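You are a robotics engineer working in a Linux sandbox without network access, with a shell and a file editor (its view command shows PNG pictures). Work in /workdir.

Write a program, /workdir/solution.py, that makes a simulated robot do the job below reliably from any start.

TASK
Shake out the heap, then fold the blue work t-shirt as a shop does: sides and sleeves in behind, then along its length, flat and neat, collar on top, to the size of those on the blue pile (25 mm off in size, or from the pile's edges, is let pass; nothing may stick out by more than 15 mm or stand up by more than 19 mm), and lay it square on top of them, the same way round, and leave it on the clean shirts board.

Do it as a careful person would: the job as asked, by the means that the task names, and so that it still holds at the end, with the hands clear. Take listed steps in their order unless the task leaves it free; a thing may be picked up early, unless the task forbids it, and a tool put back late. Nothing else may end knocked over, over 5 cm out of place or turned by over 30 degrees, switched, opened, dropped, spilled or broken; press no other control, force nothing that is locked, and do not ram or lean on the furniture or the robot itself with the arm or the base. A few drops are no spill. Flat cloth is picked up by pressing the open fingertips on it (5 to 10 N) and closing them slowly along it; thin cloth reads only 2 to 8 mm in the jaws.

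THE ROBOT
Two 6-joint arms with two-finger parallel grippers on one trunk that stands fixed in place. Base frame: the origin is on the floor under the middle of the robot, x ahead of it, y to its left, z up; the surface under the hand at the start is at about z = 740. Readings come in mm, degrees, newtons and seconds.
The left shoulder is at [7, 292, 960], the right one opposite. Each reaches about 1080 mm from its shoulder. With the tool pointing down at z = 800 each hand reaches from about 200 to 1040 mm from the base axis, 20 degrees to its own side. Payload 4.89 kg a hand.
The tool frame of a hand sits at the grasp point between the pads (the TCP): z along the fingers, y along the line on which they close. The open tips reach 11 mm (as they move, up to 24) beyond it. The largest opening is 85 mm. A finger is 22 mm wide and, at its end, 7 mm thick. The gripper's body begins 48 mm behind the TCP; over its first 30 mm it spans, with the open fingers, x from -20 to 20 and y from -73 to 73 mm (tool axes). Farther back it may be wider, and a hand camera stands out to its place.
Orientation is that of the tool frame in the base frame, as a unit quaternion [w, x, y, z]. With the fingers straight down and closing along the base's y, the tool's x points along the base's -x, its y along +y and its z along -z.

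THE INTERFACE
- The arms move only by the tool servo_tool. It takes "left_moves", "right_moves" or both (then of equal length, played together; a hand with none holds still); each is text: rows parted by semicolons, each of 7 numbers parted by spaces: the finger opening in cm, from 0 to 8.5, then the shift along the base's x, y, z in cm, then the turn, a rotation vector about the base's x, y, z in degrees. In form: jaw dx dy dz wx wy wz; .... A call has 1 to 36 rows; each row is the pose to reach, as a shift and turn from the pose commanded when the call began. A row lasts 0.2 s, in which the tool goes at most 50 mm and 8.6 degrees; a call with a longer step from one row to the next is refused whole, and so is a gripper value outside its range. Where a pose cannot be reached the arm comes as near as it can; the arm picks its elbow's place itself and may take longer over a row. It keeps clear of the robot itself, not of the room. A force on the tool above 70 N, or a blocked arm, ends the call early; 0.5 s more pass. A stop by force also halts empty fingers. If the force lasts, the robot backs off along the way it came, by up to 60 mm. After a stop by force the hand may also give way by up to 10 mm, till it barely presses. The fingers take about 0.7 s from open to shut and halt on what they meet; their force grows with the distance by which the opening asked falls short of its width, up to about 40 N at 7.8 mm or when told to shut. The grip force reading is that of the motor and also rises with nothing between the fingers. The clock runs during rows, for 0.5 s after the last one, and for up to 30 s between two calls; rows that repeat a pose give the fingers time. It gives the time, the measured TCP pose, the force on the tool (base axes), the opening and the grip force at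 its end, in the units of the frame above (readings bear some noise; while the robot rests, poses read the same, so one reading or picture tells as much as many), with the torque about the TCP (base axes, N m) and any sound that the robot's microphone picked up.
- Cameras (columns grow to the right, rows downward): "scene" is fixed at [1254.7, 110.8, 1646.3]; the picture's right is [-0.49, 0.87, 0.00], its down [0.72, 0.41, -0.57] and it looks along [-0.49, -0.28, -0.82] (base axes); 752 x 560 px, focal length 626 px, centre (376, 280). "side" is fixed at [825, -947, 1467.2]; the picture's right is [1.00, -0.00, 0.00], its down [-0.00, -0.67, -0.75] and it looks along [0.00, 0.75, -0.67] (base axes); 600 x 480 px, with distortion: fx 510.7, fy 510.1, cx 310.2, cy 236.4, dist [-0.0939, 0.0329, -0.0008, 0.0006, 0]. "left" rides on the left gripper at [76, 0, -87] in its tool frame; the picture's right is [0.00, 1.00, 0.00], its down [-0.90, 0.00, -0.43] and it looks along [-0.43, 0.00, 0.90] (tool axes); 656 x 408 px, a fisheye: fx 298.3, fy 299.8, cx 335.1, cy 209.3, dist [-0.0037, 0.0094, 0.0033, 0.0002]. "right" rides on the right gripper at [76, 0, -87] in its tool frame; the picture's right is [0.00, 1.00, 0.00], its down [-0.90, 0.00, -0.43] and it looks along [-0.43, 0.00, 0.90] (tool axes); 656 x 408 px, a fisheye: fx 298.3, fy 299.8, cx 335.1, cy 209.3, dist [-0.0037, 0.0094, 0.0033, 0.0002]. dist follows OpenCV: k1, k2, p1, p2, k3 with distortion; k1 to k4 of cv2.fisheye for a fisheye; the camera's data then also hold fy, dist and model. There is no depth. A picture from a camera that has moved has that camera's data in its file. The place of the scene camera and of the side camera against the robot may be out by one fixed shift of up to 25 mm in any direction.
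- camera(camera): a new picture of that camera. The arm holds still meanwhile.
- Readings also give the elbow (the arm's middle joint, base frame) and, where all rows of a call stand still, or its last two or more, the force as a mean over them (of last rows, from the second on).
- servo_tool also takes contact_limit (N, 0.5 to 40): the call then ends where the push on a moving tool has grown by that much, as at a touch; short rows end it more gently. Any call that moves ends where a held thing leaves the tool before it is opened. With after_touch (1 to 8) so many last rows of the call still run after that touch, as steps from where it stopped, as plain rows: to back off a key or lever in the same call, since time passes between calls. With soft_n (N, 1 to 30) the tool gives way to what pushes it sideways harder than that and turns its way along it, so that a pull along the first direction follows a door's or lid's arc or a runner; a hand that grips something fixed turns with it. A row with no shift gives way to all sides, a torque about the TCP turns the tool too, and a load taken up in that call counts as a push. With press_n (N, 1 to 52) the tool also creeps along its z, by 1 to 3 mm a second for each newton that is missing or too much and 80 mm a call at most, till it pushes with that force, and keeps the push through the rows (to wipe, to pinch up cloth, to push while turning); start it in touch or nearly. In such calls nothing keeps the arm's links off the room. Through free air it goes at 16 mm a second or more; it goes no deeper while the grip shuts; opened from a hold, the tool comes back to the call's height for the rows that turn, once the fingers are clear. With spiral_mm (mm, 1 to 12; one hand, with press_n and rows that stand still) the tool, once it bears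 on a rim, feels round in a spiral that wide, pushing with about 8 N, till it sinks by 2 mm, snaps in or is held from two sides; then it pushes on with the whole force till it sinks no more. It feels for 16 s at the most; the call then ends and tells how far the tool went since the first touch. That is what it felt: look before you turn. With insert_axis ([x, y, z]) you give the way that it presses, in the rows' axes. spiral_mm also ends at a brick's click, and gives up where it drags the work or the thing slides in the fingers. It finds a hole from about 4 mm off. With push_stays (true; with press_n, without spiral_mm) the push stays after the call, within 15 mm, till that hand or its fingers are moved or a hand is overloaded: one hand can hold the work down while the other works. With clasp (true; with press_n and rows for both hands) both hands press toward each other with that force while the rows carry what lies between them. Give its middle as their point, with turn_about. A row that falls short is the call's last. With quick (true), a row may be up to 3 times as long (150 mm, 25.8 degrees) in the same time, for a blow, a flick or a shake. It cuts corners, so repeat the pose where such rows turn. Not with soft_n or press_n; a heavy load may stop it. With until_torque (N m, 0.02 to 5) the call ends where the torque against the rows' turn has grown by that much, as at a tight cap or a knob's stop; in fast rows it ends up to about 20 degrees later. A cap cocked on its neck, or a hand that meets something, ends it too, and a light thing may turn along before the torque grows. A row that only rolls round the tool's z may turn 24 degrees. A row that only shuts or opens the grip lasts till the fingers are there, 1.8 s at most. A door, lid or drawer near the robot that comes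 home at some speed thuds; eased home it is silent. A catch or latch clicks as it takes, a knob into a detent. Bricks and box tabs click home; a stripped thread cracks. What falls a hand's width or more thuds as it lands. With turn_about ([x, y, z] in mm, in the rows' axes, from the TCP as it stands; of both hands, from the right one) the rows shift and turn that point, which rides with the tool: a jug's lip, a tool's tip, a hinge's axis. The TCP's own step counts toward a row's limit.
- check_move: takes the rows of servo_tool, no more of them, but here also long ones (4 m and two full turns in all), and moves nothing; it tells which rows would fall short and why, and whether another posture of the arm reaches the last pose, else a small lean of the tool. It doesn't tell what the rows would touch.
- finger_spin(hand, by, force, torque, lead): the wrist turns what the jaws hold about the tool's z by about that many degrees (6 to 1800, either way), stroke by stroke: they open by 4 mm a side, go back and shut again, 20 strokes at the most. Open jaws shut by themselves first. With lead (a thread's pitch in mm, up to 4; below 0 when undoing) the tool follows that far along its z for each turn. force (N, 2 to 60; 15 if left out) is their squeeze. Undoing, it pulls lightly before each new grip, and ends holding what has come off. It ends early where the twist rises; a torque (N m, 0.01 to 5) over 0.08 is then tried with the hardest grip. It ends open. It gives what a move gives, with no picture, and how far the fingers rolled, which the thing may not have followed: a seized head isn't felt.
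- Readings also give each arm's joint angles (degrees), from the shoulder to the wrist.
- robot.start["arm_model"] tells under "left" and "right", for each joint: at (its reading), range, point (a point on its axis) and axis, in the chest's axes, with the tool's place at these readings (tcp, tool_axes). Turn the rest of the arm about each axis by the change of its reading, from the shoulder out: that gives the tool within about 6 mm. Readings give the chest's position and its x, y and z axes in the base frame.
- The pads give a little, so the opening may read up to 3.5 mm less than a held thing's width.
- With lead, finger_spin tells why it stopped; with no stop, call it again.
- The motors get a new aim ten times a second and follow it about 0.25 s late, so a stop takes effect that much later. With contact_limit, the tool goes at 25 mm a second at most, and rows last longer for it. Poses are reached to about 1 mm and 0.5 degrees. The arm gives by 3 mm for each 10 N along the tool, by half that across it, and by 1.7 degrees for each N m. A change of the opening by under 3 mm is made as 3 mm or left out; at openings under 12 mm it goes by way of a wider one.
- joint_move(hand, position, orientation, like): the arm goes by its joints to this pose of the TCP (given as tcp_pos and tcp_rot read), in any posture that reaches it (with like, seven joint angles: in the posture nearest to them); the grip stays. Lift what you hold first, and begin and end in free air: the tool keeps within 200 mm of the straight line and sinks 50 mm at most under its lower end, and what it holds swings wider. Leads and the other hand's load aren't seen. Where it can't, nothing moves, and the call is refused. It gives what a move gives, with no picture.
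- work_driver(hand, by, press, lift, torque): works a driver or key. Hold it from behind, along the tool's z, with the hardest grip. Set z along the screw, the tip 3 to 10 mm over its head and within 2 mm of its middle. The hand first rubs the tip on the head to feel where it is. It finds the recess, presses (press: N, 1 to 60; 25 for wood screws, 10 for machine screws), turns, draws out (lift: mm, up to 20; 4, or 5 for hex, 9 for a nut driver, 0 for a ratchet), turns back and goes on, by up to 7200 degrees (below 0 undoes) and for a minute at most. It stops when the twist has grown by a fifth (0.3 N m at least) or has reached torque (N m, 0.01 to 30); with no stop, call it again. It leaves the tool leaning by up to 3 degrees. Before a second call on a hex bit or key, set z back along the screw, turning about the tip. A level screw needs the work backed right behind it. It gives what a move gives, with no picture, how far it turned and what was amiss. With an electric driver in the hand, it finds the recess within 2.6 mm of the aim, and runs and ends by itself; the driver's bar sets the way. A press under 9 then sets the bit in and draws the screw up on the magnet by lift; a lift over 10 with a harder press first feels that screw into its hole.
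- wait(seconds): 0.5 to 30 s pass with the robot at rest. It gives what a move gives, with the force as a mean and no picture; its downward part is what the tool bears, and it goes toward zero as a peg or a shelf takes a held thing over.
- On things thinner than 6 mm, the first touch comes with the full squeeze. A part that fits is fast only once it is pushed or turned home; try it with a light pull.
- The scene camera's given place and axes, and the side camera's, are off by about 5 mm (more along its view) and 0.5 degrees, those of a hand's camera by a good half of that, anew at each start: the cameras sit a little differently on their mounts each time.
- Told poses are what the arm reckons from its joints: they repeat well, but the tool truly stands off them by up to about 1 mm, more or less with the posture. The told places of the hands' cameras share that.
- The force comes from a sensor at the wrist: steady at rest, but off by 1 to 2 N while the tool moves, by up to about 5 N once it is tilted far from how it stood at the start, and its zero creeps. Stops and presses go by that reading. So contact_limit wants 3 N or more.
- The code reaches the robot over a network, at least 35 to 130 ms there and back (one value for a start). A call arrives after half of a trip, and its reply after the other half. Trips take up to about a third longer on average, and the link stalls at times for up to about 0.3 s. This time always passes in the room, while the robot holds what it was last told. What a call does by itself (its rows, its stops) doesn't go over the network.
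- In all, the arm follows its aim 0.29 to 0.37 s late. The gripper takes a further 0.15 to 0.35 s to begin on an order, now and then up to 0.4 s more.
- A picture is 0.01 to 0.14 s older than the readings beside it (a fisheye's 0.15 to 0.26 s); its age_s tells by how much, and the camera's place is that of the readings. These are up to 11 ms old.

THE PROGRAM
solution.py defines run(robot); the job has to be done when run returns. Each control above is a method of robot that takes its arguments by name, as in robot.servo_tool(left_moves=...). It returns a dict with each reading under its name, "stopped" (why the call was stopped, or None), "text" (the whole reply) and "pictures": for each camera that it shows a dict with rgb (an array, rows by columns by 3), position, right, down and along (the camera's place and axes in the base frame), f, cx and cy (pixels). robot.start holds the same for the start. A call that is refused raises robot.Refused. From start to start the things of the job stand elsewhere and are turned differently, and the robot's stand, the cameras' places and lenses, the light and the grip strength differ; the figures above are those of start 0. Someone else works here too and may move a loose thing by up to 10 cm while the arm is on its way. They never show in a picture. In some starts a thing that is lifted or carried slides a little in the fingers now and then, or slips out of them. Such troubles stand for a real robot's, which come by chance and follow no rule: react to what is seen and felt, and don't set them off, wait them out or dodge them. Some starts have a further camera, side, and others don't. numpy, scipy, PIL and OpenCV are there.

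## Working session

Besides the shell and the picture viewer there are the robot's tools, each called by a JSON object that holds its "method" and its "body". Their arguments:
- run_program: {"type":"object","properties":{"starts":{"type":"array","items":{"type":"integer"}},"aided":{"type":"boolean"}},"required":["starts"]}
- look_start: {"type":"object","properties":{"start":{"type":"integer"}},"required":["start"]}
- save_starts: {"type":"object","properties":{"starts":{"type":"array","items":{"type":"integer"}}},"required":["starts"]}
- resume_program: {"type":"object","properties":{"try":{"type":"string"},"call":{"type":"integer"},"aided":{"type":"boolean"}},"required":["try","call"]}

Start 0 reads:
t: 0.0
left_tcp_pos: [556.0, 69.5, 1037.8]
left_tcp_rot: [0.0, 0.0, 1.0, 0.0]
left_wrist_force: [0.0, 0.0, 0.0]
left_ft_torque: [0.0, 0.0, 0.0]
left_width: 85.3
left_finger_force: 0.2
left_joint angles: [22.5, 15.1, 0.0, 88.2, 103.3, 90.0, 22.5]
left_elbow: [159.9, 370.9, 1370.1]
right_tcp_pos: [586.9, -357.5, 1053.6]
right_tcp_rot: [0.0, 0.0, 1.0, -0.001]
right_wrist_force: [0.0, 0.0, 0.0]
right_ft_torque: [0.0, 0.0, 0.0]
right_width: 85.3
right_finger_force: 0.0
right_joint angles: [-7.8, 4.2, 0.0, 98.8, 103.0, 90.1, -7.8]
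right_elbow: [91.9, -417.2, 1384.1]
chest position: [-0.1, -0.1, 960.1]
chest axes: [[1.0, 0.0, 0.0], [0.0, 1.0, 0.0], [0.0, 0.0, 1.0]]
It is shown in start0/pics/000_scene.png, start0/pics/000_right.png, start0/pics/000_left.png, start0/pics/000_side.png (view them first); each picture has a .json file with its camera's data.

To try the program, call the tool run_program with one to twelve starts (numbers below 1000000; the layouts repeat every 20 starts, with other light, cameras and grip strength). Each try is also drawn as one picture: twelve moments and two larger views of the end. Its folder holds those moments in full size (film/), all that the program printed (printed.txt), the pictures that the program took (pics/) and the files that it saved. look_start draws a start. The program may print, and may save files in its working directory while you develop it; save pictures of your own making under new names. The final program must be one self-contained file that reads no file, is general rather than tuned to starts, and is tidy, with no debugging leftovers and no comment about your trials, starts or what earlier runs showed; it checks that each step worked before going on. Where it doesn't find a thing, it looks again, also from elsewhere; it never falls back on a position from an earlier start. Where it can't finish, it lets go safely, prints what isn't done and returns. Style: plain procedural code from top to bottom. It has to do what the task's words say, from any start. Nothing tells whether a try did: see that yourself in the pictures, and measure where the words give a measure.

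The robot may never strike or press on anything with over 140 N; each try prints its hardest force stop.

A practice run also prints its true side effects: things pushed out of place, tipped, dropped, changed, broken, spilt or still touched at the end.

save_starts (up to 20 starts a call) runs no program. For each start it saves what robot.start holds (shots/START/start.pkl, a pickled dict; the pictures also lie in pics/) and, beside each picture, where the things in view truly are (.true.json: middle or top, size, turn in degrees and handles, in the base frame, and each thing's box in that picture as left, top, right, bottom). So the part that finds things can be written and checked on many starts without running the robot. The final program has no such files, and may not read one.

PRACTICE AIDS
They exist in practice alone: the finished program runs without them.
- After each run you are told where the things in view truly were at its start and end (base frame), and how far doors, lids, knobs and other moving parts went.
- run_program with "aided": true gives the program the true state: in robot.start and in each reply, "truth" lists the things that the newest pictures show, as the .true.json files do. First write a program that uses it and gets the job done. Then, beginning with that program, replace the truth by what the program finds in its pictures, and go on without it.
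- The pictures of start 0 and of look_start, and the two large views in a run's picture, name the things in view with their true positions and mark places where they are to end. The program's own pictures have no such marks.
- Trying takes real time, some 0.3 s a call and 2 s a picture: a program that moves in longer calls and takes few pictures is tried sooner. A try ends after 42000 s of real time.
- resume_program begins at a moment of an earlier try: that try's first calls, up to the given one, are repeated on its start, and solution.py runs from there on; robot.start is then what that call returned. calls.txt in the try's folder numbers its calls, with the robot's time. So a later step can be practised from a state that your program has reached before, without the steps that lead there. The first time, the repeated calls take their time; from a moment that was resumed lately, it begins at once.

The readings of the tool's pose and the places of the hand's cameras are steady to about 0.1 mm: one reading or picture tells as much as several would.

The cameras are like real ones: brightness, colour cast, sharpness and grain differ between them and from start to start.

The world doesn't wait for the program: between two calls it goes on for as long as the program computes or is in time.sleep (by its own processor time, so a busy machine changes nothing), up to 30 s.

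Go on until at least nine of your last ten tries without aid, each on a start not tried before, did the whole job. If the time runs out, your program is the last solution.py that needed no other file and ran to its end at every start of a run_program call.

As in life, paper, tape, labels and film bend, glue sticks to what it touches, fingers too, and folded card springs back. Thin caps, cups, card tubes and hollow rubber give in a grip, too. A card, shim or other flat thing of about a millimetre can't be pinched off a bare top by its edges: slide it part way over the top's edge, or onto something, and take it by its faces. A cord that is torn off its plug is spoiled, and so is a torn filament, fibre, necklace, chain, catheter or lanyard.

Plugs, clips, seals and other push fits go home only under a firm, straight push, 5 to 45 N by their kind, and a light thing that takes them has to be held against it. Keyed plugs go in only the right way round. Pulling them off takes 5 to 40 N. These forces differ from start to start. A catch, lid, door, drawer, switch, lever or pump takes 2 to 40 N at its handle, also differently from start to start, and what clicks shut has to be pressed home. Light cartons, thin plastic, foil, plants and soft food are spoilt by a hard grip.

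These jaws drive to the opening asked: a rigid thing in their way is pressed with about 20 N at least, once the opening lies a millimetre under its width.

```bash
cd /workdir; ls -laR . | head -50; cat start0/pics/*.json; nproc; free -g; python3 -c "import sys, cv2, scipy, numpy; print(sys.version, cv2.__version__, scipy.__version__, numpy.__version__)"; pip list 2>/dev/null
```

```text
.:
total 16
drwxr-xr-x  4 agent agent 4096 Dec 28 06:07 .
drwxr-xr-x 22 root  root  4096 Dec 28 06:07 ..
drwxr-xr-x  2 agent agent 4096 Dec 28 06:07 pics
drwxr-xr-x  3 agent agent 4096 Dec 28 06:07 start0

./pics:
total 8
drwxr-xr-x 2 agent agent 4096 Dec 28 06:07 .
drwxr-xr-x 4 agent agent 4096 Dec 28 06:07 ..

./start0:
total 12
drwxr-xr-x 3 agent agent 4096 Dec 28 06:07 .
drwxr-xr-x 4 agent agent 4096 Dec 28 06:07 ..
drwxr-xr-x 2 agent agent 4096 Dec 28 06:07 pics

./start0/pics:
total 1660
drwxr-xr-x 2 agent agent   4096 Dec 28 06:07 .
drwxr-xr-x 3 agent agent   4096 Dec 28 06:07 ..
-rw-r--r-- 1 agent agent    265 Jan  1  1970 000_left.json
-rw-r--r-- 1 agent agent 369875 Jan  1  1970 000_left.png
-rw-r--r-- 1 agent agent    272 Jan  1  1970 000_right.json
-rw-r--r-- 1 agent agent 312023 Jan  1  1970 000_right.png
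-rw-r--r-- 1 agent agent    196 Jan  1  1970 000_scene.json
-rw-r--r-- 1 agent agent 573239 Jan  1  1970 000_scene.png
-rw-r--r-- 1 agent agent    273 Jan  1  1970 000_side.json
-rw-r--r-- 1 agent agent 413433 Jan  1  1970 000_side.png
{"position": [479.1, 69.2, 1124.6], "right": [-0.0004, 1.0, -0.0008], "down": [0.9028, 0.0008, 0.43], "along": [0.43, -0.0005, -0.9028], "f": 298.3, "cx": 335.1, "cy": 209.3, "fy": 299.8, "dist": [-0.0037, 0.0094, 0.0033, 0.0002], "model": "fisheye", "age_s": 0.19}{"position": [511.7, -357.4, 1141.0], "right": [-0.0001, 1.0, -0.0024], "down": [0.9024, 0.0011, 0.4309], "along": [0.4309, -0.0021, -0.9024], "f": 298.3, "cx": 335.1, "cy": 209.3, "fy": 299.8, "dist": [-0.0037, 0.0094, 0.0033, 0.0002], "model": "fisheye", "age_s": 0.236}{"position": [1254.7, 110.8, 1646.3], "right": [-0.4947, 0.8691, 0.0], "down": [0.7161, 0.4076, -0.5666], "along": [-0.4924, -0.2803, -0.824], "f": 626.0, "cx": 376.0, "cy": 280.0, "age_s": 0.095}{"position": [825.0, -947.0, 1467.2], "right": [1.0, -0.0049, 0.0], "down": [-0.0032, -0.6662, -0.7457], "along": [0.0036, 0.7457, -0.6662], "f": 510.7, "cx": 310.2, "cy": 236.4, "fy": 510.1, "dist": [-0.0939, 0.0329, -0.0008, 0.0006, 0], "model": "radial", "age_s": 0.082}2
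               total        used        free      shared  buff/cache   available
Mem:               3           0           3           0           0           3
Swap:              0           0           0
3.13.15 (main, Aug  5 2026, 12:25:43) [GCC 15.3.0] 4.12.0 1.16.1 2.3.5
```

View /workdir/start0/pics/000_scene.png

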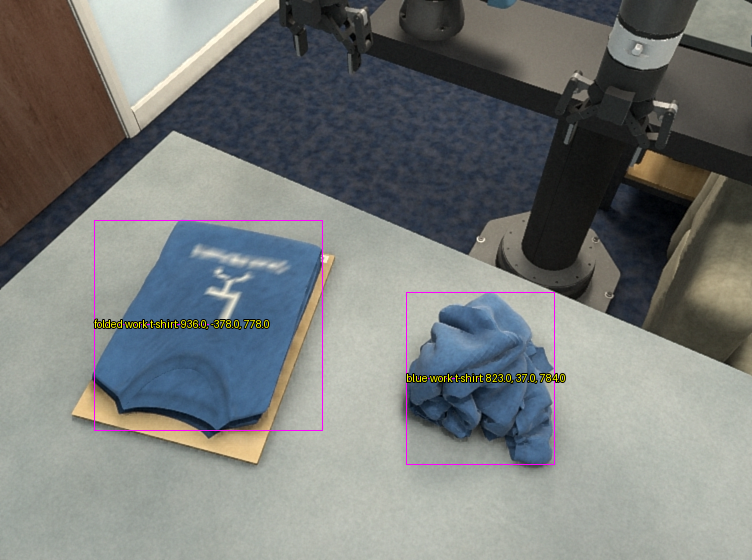

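View /workdir/start0/pics/000_side.png

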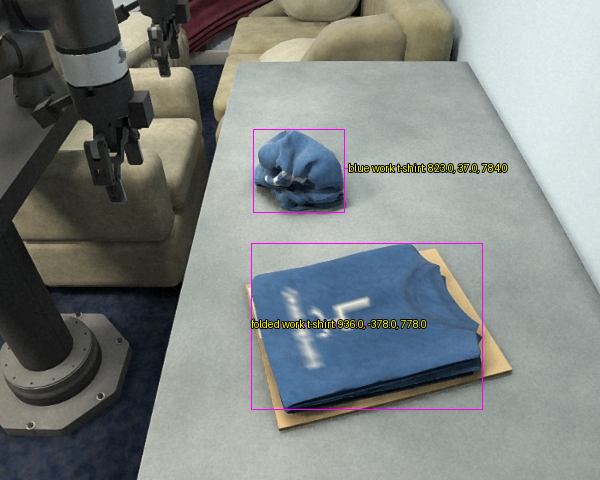

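View /workdir/start0/pics/000_left.png

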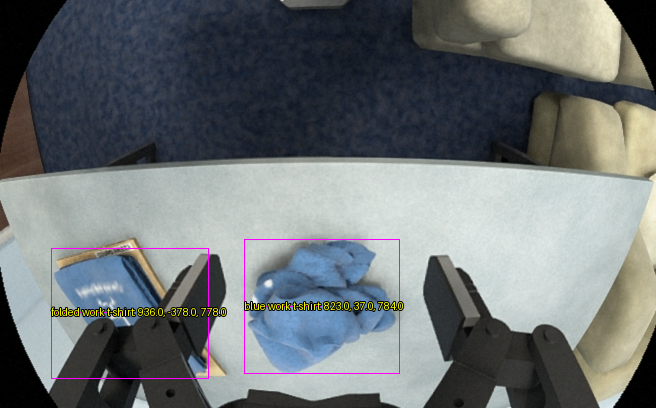

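View /workdir/start0/pics/000_right.png

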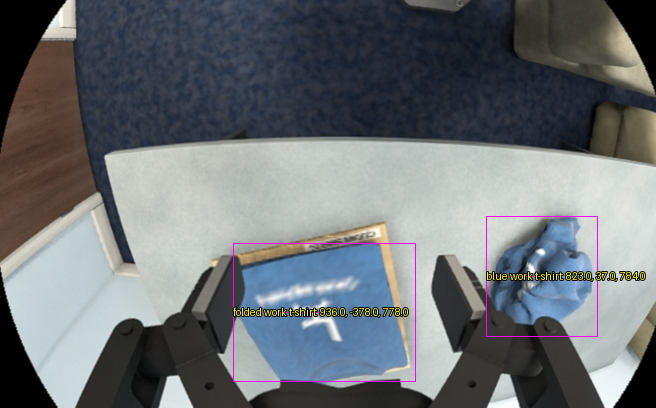

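{"method": "save_starts", "body": {"starts": [0,1,2,3,4,5,6,7,8,9,10,11,12,13,14,15,16,17,18,19]}}

```text
shots/0: start.pkl, pics/000_scene.true.json, pics/000_right.true.json, pics/000_left.true.json, pics/000_side.true.json
shots/1: start.pkl, pics/000_scene.true.json, pics/000_right.true.json, pics/000_left.true.json, pics/000_side.true.json
shots/2: start.pkl, pics/000_scene.true.json, pics/000_right.true.json, pics/000_left.true.json, pics/000_side.true.json
shots/3: start.pkl, pics/000_scene.true.json, pics/000_right.true.json, pics/000_left.true.json, pics/000_side.true.json
shots/4: start.pkl, pics/000_scene.true.json, pics/000_right.true.json, pics/000_left.true.json, pics/000_side.true.json
shots/5: start.pkl, pics/000_scene.true.json, pics/000_right.true.json, pics/000_left.true.json, pics/000_side.true.json
shots/6: start.pkl, pics/000_scene.true.json, pics/000_right.true.json, pics/000_left.true.json, pics/000_side.true.json
shots/7: start.pkl, pics/000_scene.true.json, pics/000_right.true.json, pics/000_left.true.json, pics/000_side.true.json
shots/8: start.pkl, pics/000_scene.true.json, pics/000_right.true.json, pics/000_left.true.json, pics/000_side.true.json
shots/9: start.pkl, pics/000_scene.true.json, pics/000_right.true.json, pics/000_left.true.json, pics/000_side.true.json
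shots/10: start.pkl, pics/000_scene.true.json, pics/000_right.true.json, pics/000_left.true.json, pics/000_side.true.json
shots/11: start.pkl, pics/000_scene.true.json, pics/000_right.true.json, pics/000_left.true.json, pics/000_side.true.json
shots/12: start.pkl, pics/000_scene.true.json, pics/000_right.true.json, pics/000_left.true.json, pics/000_side.true.json
shots/13: start.pkl, pics/000_scene.true.json, pics/000_right.true.json, pics/000_left.true.json, pics/000_side.true.json
shots/14: start.pkl, pics/000_scene.true.json, pics/000_right.true.json, pics/000_left.true.json, pics/000_side.true.json
shots/15: start.pkl, pics/000_scene.true.json, pics/000_right.true.json, pics/000_left.true.json, pics/000_side.true.json
shots/16: start.pkl, pics/000_scene.true.json, pics/000_right.true.json, pics/000_left.true.json, pics/000_side.true.json
shots/17: start.pkl, pics/000_scene.true.json, pics/000_right.true.json, pics/000_left.true.json, pics/000_side.true.json
shots/18: start.pkl, pics/000_scene.true.json, pics/000_right.true.json, pics/000_left.true.json, pics/000_side.true.json
shots/19: start.pkl, pics/000_scene.true.json, pics/000_right.true.json, pics/000_left.true.json, pics/000_side.true.json
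```

```bash
cd /workdir; ls shots/0 shots/0/pics shots/1/pics; cat shots/0/pics/000_scene.true.json; echo; python3 -c "
import pickle
s=pickle.load(open('shots/0/start.pkl','rb'))
for k,v in s.items():
    if k=='pictures':
        for c,p in v.items(): print(c,{a:(b if a!='rgb' else b.shape) for a,b in p.items()})
    else: print(k,':',v)
"
for i in $(seq 0 19); do python3 - <<EOF
import pickle,json
s=pickle.load(open('shots/$i/start.pkl','rb'))
t=json.load(open('shots/$i/pics/000_scene.true.json'))
print($i, list(s['pictures']), s['pictures']['scene']['position'], s['left_tcp_pos'], s['right_tcp_pos'], s['chest position'] if 'chest position' in s else None)
print('   ',t)
EOF
done
```

```text
shots/0:
pics
start.pkl

shots/0/pics:
000_left.json
000_left.png
000_left.true.json
000_right.json
000_right.png
000_right.true.json
000_scene.json
000_scene.png
000_scene.true.json
000_side.json
000_side.png
000_side.true.json

shots/1/pics:
000_left.json
000_left.png
000_left.true.json
000_right.json
000_right.png
000_right.true.json
000_scene.json
000_scene.png
000_scene.true.json
000_side.json
000_side.png
000_side.true.json
{"time_s": 0.0, "things": [{"name": "clean shirts board", "top": [945.0, -379.0, 781.0], "size": [300.0, 390.0], "yaw": -76.0}, {"name": "blue work t-shirt", "centre": [823.0, 37.0, 784.0], "corners": [[889.0, 182.0, 747.0], [715.0, 109.0, 750.0], [760.0, -38.0, 801.0], [913.0, -33.0, 743.0]], "top_z": 884.0, "own_corners": [[917.0, 45.0, 743.0], [813.0, 19.0, 742.0], [904.0, 162.0, 752.0], [892.0, -22.0, 741.0]], "lies_open": 0.12, "neck": [714.0, 69.0, 744.0], "box": [406, 292, 554, 464]}, {"name": "folded work t-shirt", "centre": [936.0, -378.0, 778.0], "size": [286.0, 372.0, 20.0], "yaw": -74.0, "tilt": 0, "foot_top_z": [769.0, 788.0], "box": [94, 220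, 322, 430]}]}
stopped : None
text : t: 0.0
left_tcp_pos: [556.0, 69.5, 1037.8]
left_tcp_rot: [0.0, 0.0, 1.0, 0.0]
left_wrist_force: [0.0, 0.0, 0.0]
left_ft_torque: [0.0, 0.0, 0.0]
left_width: 85.3
left_finger_force: 0.2
left_joint angles: [22.5, 15.1, 0.0, 88.2, 103.3, 90.0, 22.5]
left_elbow: [159.9, 370.9, 1370.1]
right_tcp_pos: [586.9, -357.5, 1053.6]
right_tcp_rot: [0.0, 0.0, 1.0, -0.001]
right_wrist_force: [0.0, 0.0, 0.0]
right_ft_torque: [0.0, 0.0, 0.0]
right_width: 85.3
right_finger_force: 0.0
right_joint angles: [-7.8, 4.2, 0.0, 98.8, 103.0, 90.1, -7.8]
right_elbow: [91.9, -417.2, 1384.1]
chest position: [-0.1, -0.1, 960.1]
chest axes: [[1.0, 0.0, 0.0], [0.0, 1.0, 0.0], [0.0, 0.0, 1.0]]
t : 0.0
left_tcp_pos : [556.0, 69.5, 1037.8]
left_tcp_rot : [0.0, 0.0, 1.0, 0.0]
left_wrist_force : [0.0, 0.0, 0.0]
left_ft_torque : [0.0, 0.0, 0.0]
left_width : 85.3
left_finger_force : 0.2
left_joint angles : [22.5, 15.1, 0.0, 88.2, 103.3, 90.0, 22.5]
left_elbow : [159.9, 370.9, 1370.1]
right_tcp_pos : [586.9, -357.5, 1053.6]
right_tcp_rot : [0.0, 0.0, 1.0, -0.001]
right_wrist_force : [0.0, 0.0, 0.0]
right_ft_torque : [0.0, 0.0, 0.0]
right_width : 85.3
right_finger_force : 0.0
right_joint angles : [-7.8, 4.2, 0.0, 98.8, 103.0, 90.1, -7.8]
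right_elbow : [91.9, -417.2, 1384.1]
chest position : [-0.1, -0.1, 960.1]
chest axes : [[1.0, 0.0, 0.0], [0.0, 1.0, 0.0], [0.0, 0.0, 1.0]]
scene {'position': array([1254.7,  110.8, 1646.3]), 'right': array([-0.4947,  0.8691,  0.    ]), 'down': array([ 0.7161,  0.4076, -0.5666]), 'along': array([-0.4924, -0.2803, -0.824 ]), 'f': 626.0, 'cx': 376.0, 'cy': 280.0, 'age_s': 0.095, 'rgb': (560, 752, 3)}
right {'position': array([ 511.7, -357.4, 1141. ]), 'right': array([-1.0e-04,  1.0e+00, -2.4e-03]), 'down': array([0.9024, 0.0011, 0.4309]), 'along': array([ 0.4309, -0.0021, -0.9024]), 'f': 298.3, 'cx': 335.1, 'cy': 209.3, 'fy': 299.8, 'dist': array([-0.0037,  0.0094,  0.0033,  0.0002]), 'model': 'fisheye', 'age_s': 0.236, 'rgb': (408, 656, 3)}
left {'position': array([ 479.1,   69.2, 1124.6]), 'right': array([-4.e-04,  1.e+00, -8.e-04]), 'down': array([9.028e-01, 8.000e-04, 4.300e-01]), 'along': array([ 4.300e-01, -5.000e-04, -9.028e-01]), 'f': 298.3, 'cx': 335.1, 'cy': 209.3, 'fy': 299.8, 'dist': array([-0.0037,  0.0094,  0.0033,  0.0002]), 'model': 'fisheye', 'age_s': 0.19, 'rgb': (408, 656, 3)}
side {'position': array([ 825. , -947. , 1467.2]), 'right': array([ 1.    , -0.0049,  0.    ]), 'down': array([-0.0032, -0.6662, -0.7457]), 'along': array([ 0.0036,  0.7457, -0.6662]), 'f': 510.7, 'cx': 310.2, 'cy': 236.4, 'fy': 510.1, 'dist': array([-0.0939,  0.0329, -0.0008,  0.0006,  0.    ]), 'model': 'radial', 'age_s': 0.082, 'rgb': (480, 600, 3)}
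arm_model : {'left': {'at': [22.5, 15.15, 0.0, 88.18, 103.3, 89.99, 22.52], 'range': [[-170.0, 170.0], [-95.0, 112.0], [0.0, 0.0], [2.0, 164.0], [-66.0, 273.0], [-170.0, 170.0], [-175.0, 175.0]], 'point': [[60.0, 420.0, 0.0], [7.2, 292.5, 0.0], [7.2, 292.5, 0.0], [159.9, 371.0, 410.2], [512.4, 225.1, 319.8], [463.8, 107.8, 319.8], [556.1, 69.5, 219.8]], 'axis': [[0.0, 0.0, -1.0], [0.3826, 0.9239, 0.0], [0.0, 0.0, 0.0], [0.3826, 0.9239, 0.0], [-0.3826, -0.9239, 0.0], [0.9239, -0.3826, -0.0005], [0.0005, 0.0, 1.0]], 'slides': [False, False, False, False, False, False, False], 'tcp': [556.0, 69.5, 77.8], 'tool_axes': [[-1.0, -0.0004, 0.0005], [-0.0004, 1.0, 0.0], [-0.0005, 0.0, -1.0]]}, 'right': {'at': [-7.8, 4.23, 0.0, 98.79, 103.05, 90.08, -7.81], 'range': [[-170.0, 170.0], [-95.0, 112.0], [0.0, 0.0], [2.0, 164.0], [-66.0, 273.0], [-170.0, 170.0], [-175.0, 175.0]], 'point': [[60.0, -420.0, 0.0], [78.7, -283.3, 0.0], [78.7, -283.3, 0.0], [92.0, -417.3, 423.8], [470.4, -469.2, 335.5], [487.7, -343.3, 335.5], [586.8, -357.1, 235.6]], 'axis': [[0.0, 0.0, 1.0], [0.1357, 0.9907, 0.0], [0.0, 0.0, 0.0], [0.1357, 0.9907, 0.0], [-0.1357, -0.9907, 0.0], [-0.9907, 0.1357, -0.0005], [0.0003, -0.0015, -1.0]], 'slides': [False, False, False, False, False, False, False], 'tcp': [586.8, -357.3, 93.5], 'tool_axes': [[-1.0, -0.0001, -0.0003], [-0.0001, 1.0, -0.0015], [0.0003, -0.0015, -1.0]]}}
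0 ['scene', 'right', 'left', 'side'] [1254.7  110.8 1646.3] [556.0, 69.5, 1037.8] [586.9, -357.5, 1053.6] [-0.1, -0.1, 960.1]
    {'time_s': 0.0, 'things': [{'name': 'clean shirts board', 'top': [945.0, -379.0, 781.0], 'size': [300.0, 390.0], 'yaw': -76.0}, {'name': 'blue work t-shirt', 'centre': [823.0, 37.0, 784.0], 'corners': [[889.0, 182.0, 747.0], [715.0, 109.0, 750.0], [760.0, -38.0, 801.0], [913.0, -33.0, 743.0]], 'top_z': 884.0, 'own_corners': [[917.0, 45.0, 743.0], [813.0, 19.0, 742.0], [904.0, 162.0, 752.0], [892.0, -22.0, 741.0]], 'lies_open': 0.12, 'neck': [714.0, 69.0, 744.0], 'box': [406, 292, 554, 464]}, {'name': 'folded work t-shirt', 'centre': [936.0, -378.0, 778.0], 'size': [286.0, 372.0, 20.0], 'yaw': -74.0, 'tilt': 0, 'foot_top_z': [769.0, 788.0], 'box': [94, 220, 322, 430]}]}
1 ['scene', 'right', 'left', 'side'] [1228.3  130.7 1611. ] [554.4, 84.9, 1042.0] [508.1, -312.6, 1054.8] [0.2, -0.1, 959.9]
    {'time_s': 0.0, 'things': [{'name': 'clean shirts board', 'top': [890.0, -368.0, 781.0], 'size': [300.0, 390.0], 'yaw': -105.0}, {'name': 'blue work t-shirt', 'centre': [807.0, 83.0, 784.0], 'corners': [[870.0, 158.0, 802.0], [717.0, 153.0, 743.0], [741.0, -62.0, 747.0], [915.0, 11.0, 750.0]], 'top_z': 884.0, 'own_corners': [[713.0, 75.0, 743.0], [817.0, 101.0, 742.0], [726.0, -42.0, 752.0], [738.0, 142.0, 741.0]], 'lies_open': 0.12, 'neck': [916.0, 51.0, 744.0], 'box': [399, 324, 559, 463]}]}
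2 ['scene', 'right', 'left', 'side'] [ 889.9  383.9 1590.8] [600.6, 135.1, 1091.2] [619.9, -390.9, 1028.6] [-0.0, -0.3, 960.2]
    {'time_s': 0.0, 'things': [{'name': 'clean shirts board', 'top': [898.0, -384.0, 781.0], 'size': [300.0, 390.0], 'yaw': -74.0}, {'name': 'blue work t-shirt', 'centre': [823.0, 37.0, 784.0], 'corners': [[889.0, 182.0, 747.0], [715.0, 109.0, 750.0], [760.0, -38.0, 801.0], [913.0, -33.0, 743.0]], 'top_z': 884.0, 'own_corners': [[917.0, 45.0, 743.0], [813.0, 19.0, 742.0], [904.0, 162.0, 752.0], [892.0, -22.0, 741.0]], 'lies_open': 0.12, 'neck': [714.0, 69.0, 744.0], 'box': [272, 422, 469, 560]}, {'name': 'folded work t-shirt', 'centre': [889.0, -382.0, 778.0], 'size': [286.0, 372.0, 20.0], 'yaw': -73.0, 'tilt': 0, 'foot_top_z': [769.0, 788.0], 'box': [124, 169, 405, 369]}, {'name': 'folded work t-shirt', 'centre': [904.0, -385.0, 758.0], 'size': [286.0, 372.0, 20.0], 'yaw': -76.0, 'tilt': 0, 'foot_top_z': [745.0, 771.0], 'box': [123, 280, 398, 375]}, {'name': 'clean shirts board', 'centre': [898.0, -384.0, 744.0], 'size': [300.0, 390.0, 9.0], 'yaw': -74.0, 'tilt': 0, 'foot_top_z': [740.0, 749.0], 'box': [99, 246, 418, 409]}]}
3 ['scene', 'right', 'left', 'side'] [ 870.5  660.  1808.2] [548.1, 120.9, 1032.1] [537.8, -390.7, 1096.1] [0.0, 0.0, 960.0]
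    {'time_s': 0.0, 'things': [{'name': 'clean shirts board', 'top': [909.0, -339.0, 781.0], 'size': [300.0, 390.0], 'yaw': -74.0}, {'name': 'blue work t-shirt', 'centre': [823.0, 37.0, 784.0], 'corners': [[889.0, 182.0, 747.0], [715.0, 109.0, 750.0], [760.0, -38.0, 801.0], [913.0, -33.0, 743.0]], 'top_z': 884.0, 'own_corners': [[917.0, 45.0, 743.0], [813.0, 19.0, 742.0], [904.0, 162.0, 752.0], [892.0, -22.0, 741.0]], 'lies_open': 0.12, 'neck': [714.0, 69.0, 744.0], 'box': [311, 387, 453, 560]}]}
4 ['scene', 'right', 'left', 'side'] [ 965.9  344.4 1603.1] [550.5, 105.7, 1046.7] [517.8, -385.6, 1064.3] [-0.1, -0.1, 959.9]
    {'time_s': 0.0, 'things': [{'name': 'clean shirts board', 'top': [940.0, -388.0, 781.0], 'size': [300.0, 390.0], 'yaw': -79.0}, {'name': 'blue work t-shirt', 'centre': [823.0, 37.0, 784.0], 'corners': [[889.0, 182.0, 747.0], [715.0, 109.0, 750.0], [760.0, -38.0, 801.0], [913.0, -33.0, 743.0]], 'top_z': 884.0, 'own_corners': [[917.0, 45.0, 743.0], [813.0, 19.0, 742.0], [904.0, 162.0, 752.0], [892.0, -22.0, 741.0]], 'lies_open': 0.12, 'neck': [714.0, 69.0, 744.0], 'box': [297, 429, 503, 560]}]}
5 ['scene', 'right', 'left', 'side'] [ 991.5  391.4 1556.1] [588.7, 113.4, 1042.1] [599.7, -328.9, 1085.0] [0.1, -0.0, 959.9]
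    {'time_s': 0.0, 'things': [{'name': 'clean shirts board', 'top': [900.0, -350.0, 781.0], 'size': [300.0, 390.0], 'yaw': -76.0}, {'name': 'blue work t-shirt', 'centre': [807.0, 83.0, 784.0], 'corners': [[870.0, 158.0, 802.0], [717.0, 153.0, 743.0], [741.0, -62.0, 747.0], [915.0, 11.0, 750.0]], 'top_z': 884.0, 'own_corners': [[713.0, 75.0, 743.0], [817.0, 101.0, 742.0], [726.0, -42.0, 752.0], [738.0, 142.0, 741.0]], 'lies_open': 0.12, 'neck': [916.0, 51.0, 744.0], 'box': [288, 390, 501, 560]}, {'name': 'folded work t-shirt', 'centre': [891.0, -348.0, 778.0], 'size': [286.0, 372.0, 20.0], 'yaw': -74.0, 'tilt': 0, 'foot_top_z': [769.0, 788.0], 'box': [79, 169, 364, 376]}, {'name': 'folded work t-shirt', 'centre': [906.0, -349.0, 758.0], 'size': [286.0, 372.0, 20.0], 'yaw': -77.0, 'tilt': 0, 'foot_top_z': [745.0, 771.0], 'box': [78, 268, 359, 384]}]}
6 ['scene', 'right', 'left', 'side'] [1187.5 -837.5 1925.7] [552.8, 96.7, 1053.2] [572.2, -366.2, 1091.4] [0.1, 0.0, 960.1]
    {'time_s': 0.0, 'things': [{'name': 'clean shirts board', 'top': [923.0, -352.0, 781.0], 'size': [300.0, 390.0], 'yaw': -81.0}, {'name': 'blue work t-shirt', 'centre': [807.0, 83.0, 784.0], 'corners': [[870.0, 158.0, 802.0], [717.0, 153.0, 743.0], [741.0, -62.0, 747.0], [915.0, 11.0, 750.0]], 'top_z': 884.0, 'own_corners': [[713.0, 75.0, 743.0], [817.0, 101.0, 742.0], [726.0, -42.0, 752.0], [738.0, 142.0, 741.0]], 'lies_open': 0.12, 'neck': [916.0, 51.0, 744.0], 'box': [390, 192, 516, 313]}]}
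7 ['scene', 'right', 'left', 'side'] [ 949.8  358.  1600.3] [550.4, 106.2, 1080.3] [518.2, -324.0, 1016.6] [-0.0, 0.1, 960.0]
    {'time_s': 0.0, 'things': [{'name': 'clean shirts board', 'top': [941.0, -344.0, 781.0], 'size': [300.0, 390.0], 'yaw': -99.0}, {'name': 'blue work t-shirt', 'centre': [807.0, 83.0, 784.0], 'corners': [[870.0, 158.0, 802.0], [717.0, 153.0, 743.0], [741.0, -62.0, 747.0], [915.0, 11.0, 750.0]], 'top_z': 884.0, 'own_corners': [[713.0, 75.0, 743.0], [817.0, 101.0, 742.0], [726.0, -42.0, 752.0], [738.0, 142.0, 741.0]], 'lies_open': 0.12, 'neck': [916.0, 51.0, 744.0], 'box': [288, 376, 491, 560]}]}
8 ['scene', 'right', 'left', 'side'] [1263.  -529.2 1692.8] [538.5, 156.0, 1120.4] [585.3, -450.4, 1035.4] [0.1, 0.2, 960.1]
    {'time_s': 0.0, 'things': [{'name': 'clean shirts board', 'top': [859.0, -427.0, 781.0], 'size': [300.0, 390.0], 'yaw': -80.0}, {'name': 'blue work t-shirt', 'centre': [807.0, 83.0, 784.0], 'corners': [[870.0, 158.0, 802.0], [717.0, 153.0, 743.0], [741.0, -62.0, 747.0], [915.0, 11.0, 750.0]], 'top_z': 884.0, 'own_corners': [[713.0, 75.0, 743.0], [817.0, 101.0, 742.0], [726.0, -42.0, 752.0], [738.0, 142.0, 741.0]], 'lies_open': 0.12, 'neck': [916.0, 51.0, 744.0], 'box': [455, 232, 600, 360]}, {'name': 'folded work t-shirt', 'centre': [850.0, -424.0, 778.0], 'size': [286.0, 372.0, 20.0], 'yaw': -79.0, 'tilt': 0, 'foot_top_z': [769.0, 788.0], 'box': [174, 321, 427, 560]}, {'name': 'folded work t-shirt', 'centre': [866.0, -422.0, 758.0], 'size': [286.0, 372.0, 20.0], 'yaw': -81.0, 'tilt': 0, 'foot_top_z': [745.0, 771.0], 'box': [191, 431, 426, 560]}, {'name': 'clean shirts board', 'centre': [859.0, -427.0, 744.0], 'size': [300.0, 390.0, 9.0], 'yaw': -80.0, 'tilt': 0, 'foot_top_z': [740.0, 749.0], 'box': [167, 321, 457, 560]}]}
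9 ['scene', 'right', 'left', 'side'] [ 935.9 -772.3 1646.7] [650.3, 180.7, 1018.3] [571.5, -330.9, 1046.1] [0.1, 0.3, 959.8]
    {'time_s': 0.0, 'things': [{'name': 'clean shirts board', 'top': [919.0, -438.0, 781.0], 'size': [300.0, 390.0], 'yaw': -102.0}, {'name': 'blue work t-shirt', 'centre': [807.0, 83.0, 784.0], 'corners': [[870.0, 158.0, 802.0], [717.0, 153.0, 743.0], [741.0, -62.0, 747.0], [915.0, 11.0, 750.0]], 'top_z': 884.0, 'own_corners': [[713.0, 75.0, 743.0], [817.0, 101.0, 742.0], [726.0, -42.0, 752.0], [738.0, 142.0, 741.0]], 'lies_open': 0.12, 'neck': [916.0, 51.0, 744.0], 'box': [353, 135, 454, 240]}, {'name': 'folded work t-shirt', 'centre': [912.0, -432.0, 778.0], 'size': [286.0, 372.0, 20.0], 'yaw': -100.0, 'tilt': 0, 'foot_top_z': [769.0, 788.0], 'box': [268, 315, 523, 536]}]}
10 ['scene', 'right', 'left', 'side'] [1136.7  432.7 1486.7] [591.7, 139.2, 1115.5] [567.8, -432.6, 1090.1] [-0.1, 0.1, 960.1]
    {'time_s': 0.0, 'things': [{'name': 'clean shirts board', 'top': [920.0, -336.0, 781.0], 'size': [300.0, 390.0], 'yaw': -85.0}, {'name': 'blue work t-shirt', 'centre': [823.0, 37.0, 784.0], 'corners': [[889.0, 182.0, 747.0], [715.0, 109.0, 750.0], [760.0, -38.0, 801.0], [913.0, -33.0, 743.0]], 'top_z': 884.0, 'own_corners': [[917.0, 45.0, 743.0], [813.0, 19.0, 742.0], [904.0, 162.0, 752.0], [892.0, -22.0, 741.0]], 'lies_open': 0.12, 'neck': [714.0, 69.0, 744.0], 'box': [295, 405, 518, 560]}]}
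11 ['scene', 'right', 'left', 'side'] [ 973.8  767.5 1650. ] [549.4, 110.7, 1109.3] [547.9, -378.3, 1065.5] [0.1, 0.1, 959.7]
    {'time_s': 0.0, 'things': [{'name': 'clean shirts board', 'top': [864.0, -339.0, 781.0], 'size': [300.0, 390.0], 'yaw': -89.0}, {'name': 'blue work t-shirt', 'centre': [823.0, 37.0, 784.0], 'corners': [[889.0, 182.0, 747.0], [715.0, 109.0, 750.0], [760.0, -38.0, 801.0], [913.0, -33.0, 743.0]], 'top_z': 884.0, 'own_corners': [[917.0, 45.0, 743.0], [813.0, 19.0, 742.0], [904.0, 162.0, 752.0], [892.0, -22.0, 741.0]], 'lies_open': 0.12, 'neck': [714.0, 69.0, 744.0], 'box': [290, 359, 445, 543]}, {'name': 'folded work t-shirt', 'centre': [856.0, -335.0, 778.0], 'size': [286.0, 372.0, 20.0], 'yaw': -88.0, 'tilt': 0, 'foot_top_z': [769.0, 788.0], 'box': [192, 233, 407, 355]}, {'name': 'folded work t-shirt', 'centre': [873.0, -340.0, 758.0], 'size': [286.0, 372.0, 20.0], 'yaw': -90.0, 'tilt': 0, 'foot_top_z': [745.0, 771.0], 'box': [192, 290, 401, 360]}]}
12 ['scene', 'right', 'left', 'side'] [ 999.8 -895.4 1523.4] [604.9, 155.3, 1014.4] [549.2, -342.4, 1078.8] [0.0, 0.1, 960.0]
    {'time_s': 0.0, 'things': [{'name': 'clean shirts board', 'top': [923.0, -447.0, 781.0], 'size': [300.0, 390.0], 'yaw': -81.0}, {'name': 'blue work t-shirt', 'centre': [823.0, 37.0, 784.0], 'corners': [[889.0, 182.0, 747.0], [715.0, 109.0, 750.0], [760.0, -38.0, 801.0], [913.0, -33.0, 743.0]], 'top_z': 884.0, 'own_corners': [[917.0, 45.0, 743.0], [813.0, 19.0, 742.0], [904.0, 162.0, 752.0], [892.0, -22.0, 741.0]], 'lies_open': 0.12, 'neck': [714.0, 69.0, 744.0], 'box': [370, 153, 480, 260]}]}
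13 ['scene', 'right', 'left', 'side'] [1000.3  317.8 1577.4] [555.5, 73.0, 1058.3] [568.7, -482.1, 1086.5] [0.0, 0.1, 960.0]
    {'time_s': 0.0, 'things': [{'name': 'clean shirts board', 'top': [887.0, -447.0, 781.0], 'size': [300.0, 390.0], 'yaw': -99.0}, {'name': 'blue work t-shirt', 'centre': [823.0, 37.0, 784.0], 'corners': [[889.0, 182.0, 747.0], [715.0, 109.0, 750.0], [760.0, -38.0, 801.0], [913.0, -33.0, 743.0]], 'top_z': 884.0, 'own_corners': [[917.0, 45.0, 743.0], [813.0, 19.0, 742.0], [904.0, 162.0, 752.0], [892.0, -22.0, 741.0]], 'lies_open': 0.12, 'neck': [714.0, 69.0, 744.0], 'box': [299, 405, 489, 560]}, {'name': 'folded work t-shirt', 'centre': [880.0, -442.0, 778.0], 'size': [286.0, 372.0, 20.0], 'yaw': -98.0, 'tilt': 0, 'foot_top_z': [769.0, 788.0], 'box': [104, 193, 342, 355]}]}
14 ['scene', 'right', 'left', 'side'] [1236.5  201.  1614.5] [548.6, 115.2, 1078.5] [664.0, -459.5, 1092.3] [0.1, 0.1, 959.9]
    {'time_s': 0.0, 'things': [{'name': 'clean shirts board', 'top': [877.0, -425.0, 781.0], 'size': [300.0, 390.0], 'yaw': -105.0}, {'name': 'blue work t-shirt', 'centre': [823.0, 37.0, 784.0], 'corners': [[889.0, 182.0, 747.0], [715.0, 109.0, 750.0], [760.0, -38.0, 801.0], [913.0, -33.0, 743.0]], 'top_z': 884.0, 'own_corners': [[917.0, 45.0, 743.0], [813.0, 19.0, 742.0], [904.0, 162.0, 752.0], [892.0, -22.0, 741.0]], 'lies_open': 0.12, 'neck': [714.0, 69.0, 744.0], 'box': [373, 352, 557, 560]}, {'name': 'folded work t-shirt', 'centre': [870.0, -419.0, 778.0], 'size': [286.0, 372.0, 20.0], 'yaw': -103.0, 'tilt': 0, 'foot_top_z': [769.0, 788.0], 'box': [35, 209, 320, 433]}, {'name': 'folded work t-shirt', 'centre': [883.0, -426.0, 758.0], 'size': [286.0, 372.0, 20.0], 'yaw': -106.0, 'tilt': 0, 'foot_top_z': [745.0, 771.0], 'box': [34, 312, 315, 440]}, {'name':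 'clean shirts board', 'centre': [877.0, -425.0, 744.0], 'size': [300.0, 390.0, 9.0], 'yaw': -105.0, 'tilt': 0, 'foot_top_z': [740.0, 749.0], 'box': [3, 304, 336, 482]}]}
15 ['scene', 'right', 'left', 'side'] [1193.3  268.2 1578.4] [540.9, 148.2, 1059.2] [537.5, -376.1, 1087.5] [0.1, 0.1, 959.9]
    {'time_s': 0.0, 'things': [{'name': 'clean shirts board', 'top': [860.0, -347.0, 781.0], 'size': [300.0, 390.0], 'yaw': -81.0}, {'name': 'blue work t-shirt', 'centre': [807.0, 83.0, 784.0], 'corners': [[870.0, 158.0, 802.0], [717.0, 153.0, 743.0], [741.0, -62.0, 747.0], [915.0, 11.0, 750.0]], 'top_z': 884.0, 'own_corners': [[713.0, 75.0, 743.0], [817.0, 101.0, 742.0], [726.0, -42.0, 752.0], [738.0, 142.0, 741.0]], 'lies_open': 0.12, 'neck': [916.0, 51.0, 744.0], 'box': [342, 384, 530, 546]}, {'name': 'folded work t-shirt', 'centre': [851.0, -344.0, 778.0], 'size': [286.0, 372.0, 20.0], 'yaw': -80.0, 'tilt': 0, 'foot_top_z': [769.0, 788.0], 'box': [51, 229, 323, 446]}]}
16 ['scene', 'right', 'left', 'side'] [1200.7 -819.4 1362.9] [539.9, 153.2, 1017.7] [517.2, -409.1, 1025.0] [-0.0, 0.1, 960.0]
    {'time_s': 0.0, 'things': [{'name': 'clean shirts board', 'top': [865.0, -338.0, 781.0], 'size': [300.0, 390.0], 'yaw': -101.0}, {'name': 'blue work t-shirt', 'centre': [823.0, 37.0, 784.0], 'corners': [[889.0, 182.0, 747.0], [715.0, 109.0, 750.0], [760.0, -38.0, 801.0], [913.0, -33.0, 743.0]], 'top_z': 884.0, 'own_corners': [[917.0, 45.0, 743.0], [813.0, 19.0, 742.0], [904.0, 162.0, 752.0], [892.0, -22.0, 741.0]], 'lies_open': 0.12, 'neck': [714.0, 69.0, 744.0], 'box': [451, 224, 608, 365]}, {'name': 'folded work t-shirt', 'centre': [858.0, -332.0, 778.0], 'size': [286.0, 372.0, 20.0], 'yaw': -100.0, 'tilt': 0, 'foot_top_z': [769.0, 788.0], 'box': [192, 338, 576, 560]}, {'name': 'folded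 work t-shirt', 'centre': [872.0, -343.0, 758.0], 'size': [286.0, 372.0, 20.0], 'yaw': -102.0, 'tilt': 0, 'foot_top_z': [745.0, 771.0], 'box': [196, 444, 577, 560]}]}
17 ['scene', 'right', 'left', 'side'] [1263.5  330.2 1914. ] [556.8, 63.4, 1102.8] [503.6, -315.3, 1038.7] [-0.1, -0.0, 960.1]
    {'time_s': 0.0, 'things': [{'name': 'clean shirts board', 'top': [915.0, -398.0, 781.0], 'size': [300.0, 390.0], 'yaw': -100.0}, {'name': 'blue work t-shirt', 'centre': [823.0, 37.0, 784.0], 'corners': [[889.0, 182.0, 747.0], [715.0, 109.0, 750.0], [760.0, -38.0, 801.0], [913.0, -33.0, 743.0]], 'top_z': 884.0, 'own_corners': [[917.0, 45.0, 743.0], [813.0, 19.0, 742.0], [904.0, 162.0, 752.0], [892.0, -22.0, 741.0]], 'lies_open': 0.12, 'neck': [714.0, 69.0, 744.0], 'box': [356, 357, 507, 531]}]}
18 ['scene', 'right', 'left', 'side'] [ 982.6  573.  1372.8] [576.2, 174.1, 1059.5] [699.0, -347.4, 1043.3] [0.1, 0.0, 960.0]
    {'time_s': 0.0, 'things': [{'name': 'clean shirts board', 'top': [908.0, -352.0, 781.0], 'size': [300.0, 390.0], 'yaw': -92.0}, {'name': 'blue work t-shirt', 'centre': [807.0, 83.0, 784.0], 'corners': [[870.0, 158.0, 802.0], [717.0, 153.0, 743.0], [741.0, -62.0, 747.0], [915.0, 11.0, 750.0]], 'top_z': 884.0, 'own_corners': [[713.0, 75.0, 743.0], [817.0, 101.0, 742.0], [726.0, -42.0, 752.0], [738.0, 142.0, 741.0]], 'lies_open': 0.12, 'neck': [916.0, 51.0, 744.0], 'box': [262, 427, 500, 560]}, {'name': 'folded work t-shirt', 'centre': [900.0, -348.0, 778.0], 'size': [286.0, 372.0, 20.0], 'yaw': -90.0, 'tilt': 0, 'foot_top_z': [769.0, 788.0], 'box': [85, 241, 364, 390]}, {'name': 'folded work t-shirt', 'centre': [917.0, -356.0, 758.0], 'size': [286.0, 372.0, 20.0], 'yaw': -93.0, 'tilt': 0, 'foot_top_z': [745.0, 771.0], 'box': [82, 311, 356, 398]}, {'name': 'clean shirts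 board', 'centre': [908.0, -352.0, 744.0], 'size': [300.0, 390.0, 9.0], 'yaw': -92.0, 'tilt': 0, 'foot_top_z': [740.0, 749.0], 'box': [67, 288, 377, 425]}]}
19 ['scene', 'right', 'left', 'side'] [1080.9  492.9 1390.6] [553.7, 86.2, 1099.7] [646.8, -406.4, 1091.2] [0.1, 0.0, 959.9]
    {'time_s': 0.0, 'things': [{'name': 'clean shirts board', 'top': [895.0, -391.0, 781.0], 'size': [300.0, 390.0], 'yaw': -105.0}, {'name': 'blue work t-shirt', 'centre': [807.0, 83.0, 784.0], 'corners': [[870.0, 158.0, 802.0], [717.0, 153.0, 743.0], [741.0, -62.0, 747.0], [915.0, 11.0, 750.0]], 'top_z': 884.0, 'own_corners': [[713.0, 75.0, 743.0], [817.0, 101.0, 742.0], [726.0, -42.0, 752.0], [738.0, 142.0, 741.0]], 'lies_open': 0.12, 'neck': [916.0, 51.0, 744.0], 'box': [309, 418, 550, 560]}, {'name': 'folded work t-shirt', 'centre': [888.0, -385.0, 778.0], 'size': [286.0, 372.0, 20.0], 'yaw': -104.0, 'tilt': 0, 'foot_top_z': [769.0, 788.0], 'box': [86, 231, 356, 372]}, {'name': 'folded work t-shirt', 'centre': [901.0, -391.0, 758.0], 'size': [286.0, 372.0, 20.0], 'yaw': -106.0, 'tilt': 0, 'foot_top_z': [745.0, 771.0], 'box': [82, 290, 348, 379]}, {'name': 'clean shirts board', 'centre': [895.0, -391.0, 744.0], 'size': [300.0, 390.0, 9.0], 'yaw': -105.0, 'tilt': 0, 'foot_top_z': [740.0, 749.0], 'box': [62, 244, 366, 402]}]}
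```

```bash
cd /workdir; mkdir -p v; python3 - <<EOF
import pickle,numpy as np,cv2
for name,rng in (('a',range(0,6)),('b',range(6,12)),('c',range(12,20))):
    ims=[]
    for i in rng:
        s=pickle.load(open(f'shots/{i}/start.pkl','rb'))
        im=s['pictures']['scene']['rgb'][:,:,::-1].copy()
        im=cv2.resize(im,(600,447))
        cv2.putText(im,str(i),(10,30),0,1,(0,0,255),2)
        ims.append(im)
    while len(ims)%3: ims.append(ims[0]*0)
    cv2.imwrite(f'v/scene_{name}.png',np.vstack([np.hstack(ims[k:k+3]) for k in range(0,len(ims),3)]))
EOF
```

```text
(no output)
```

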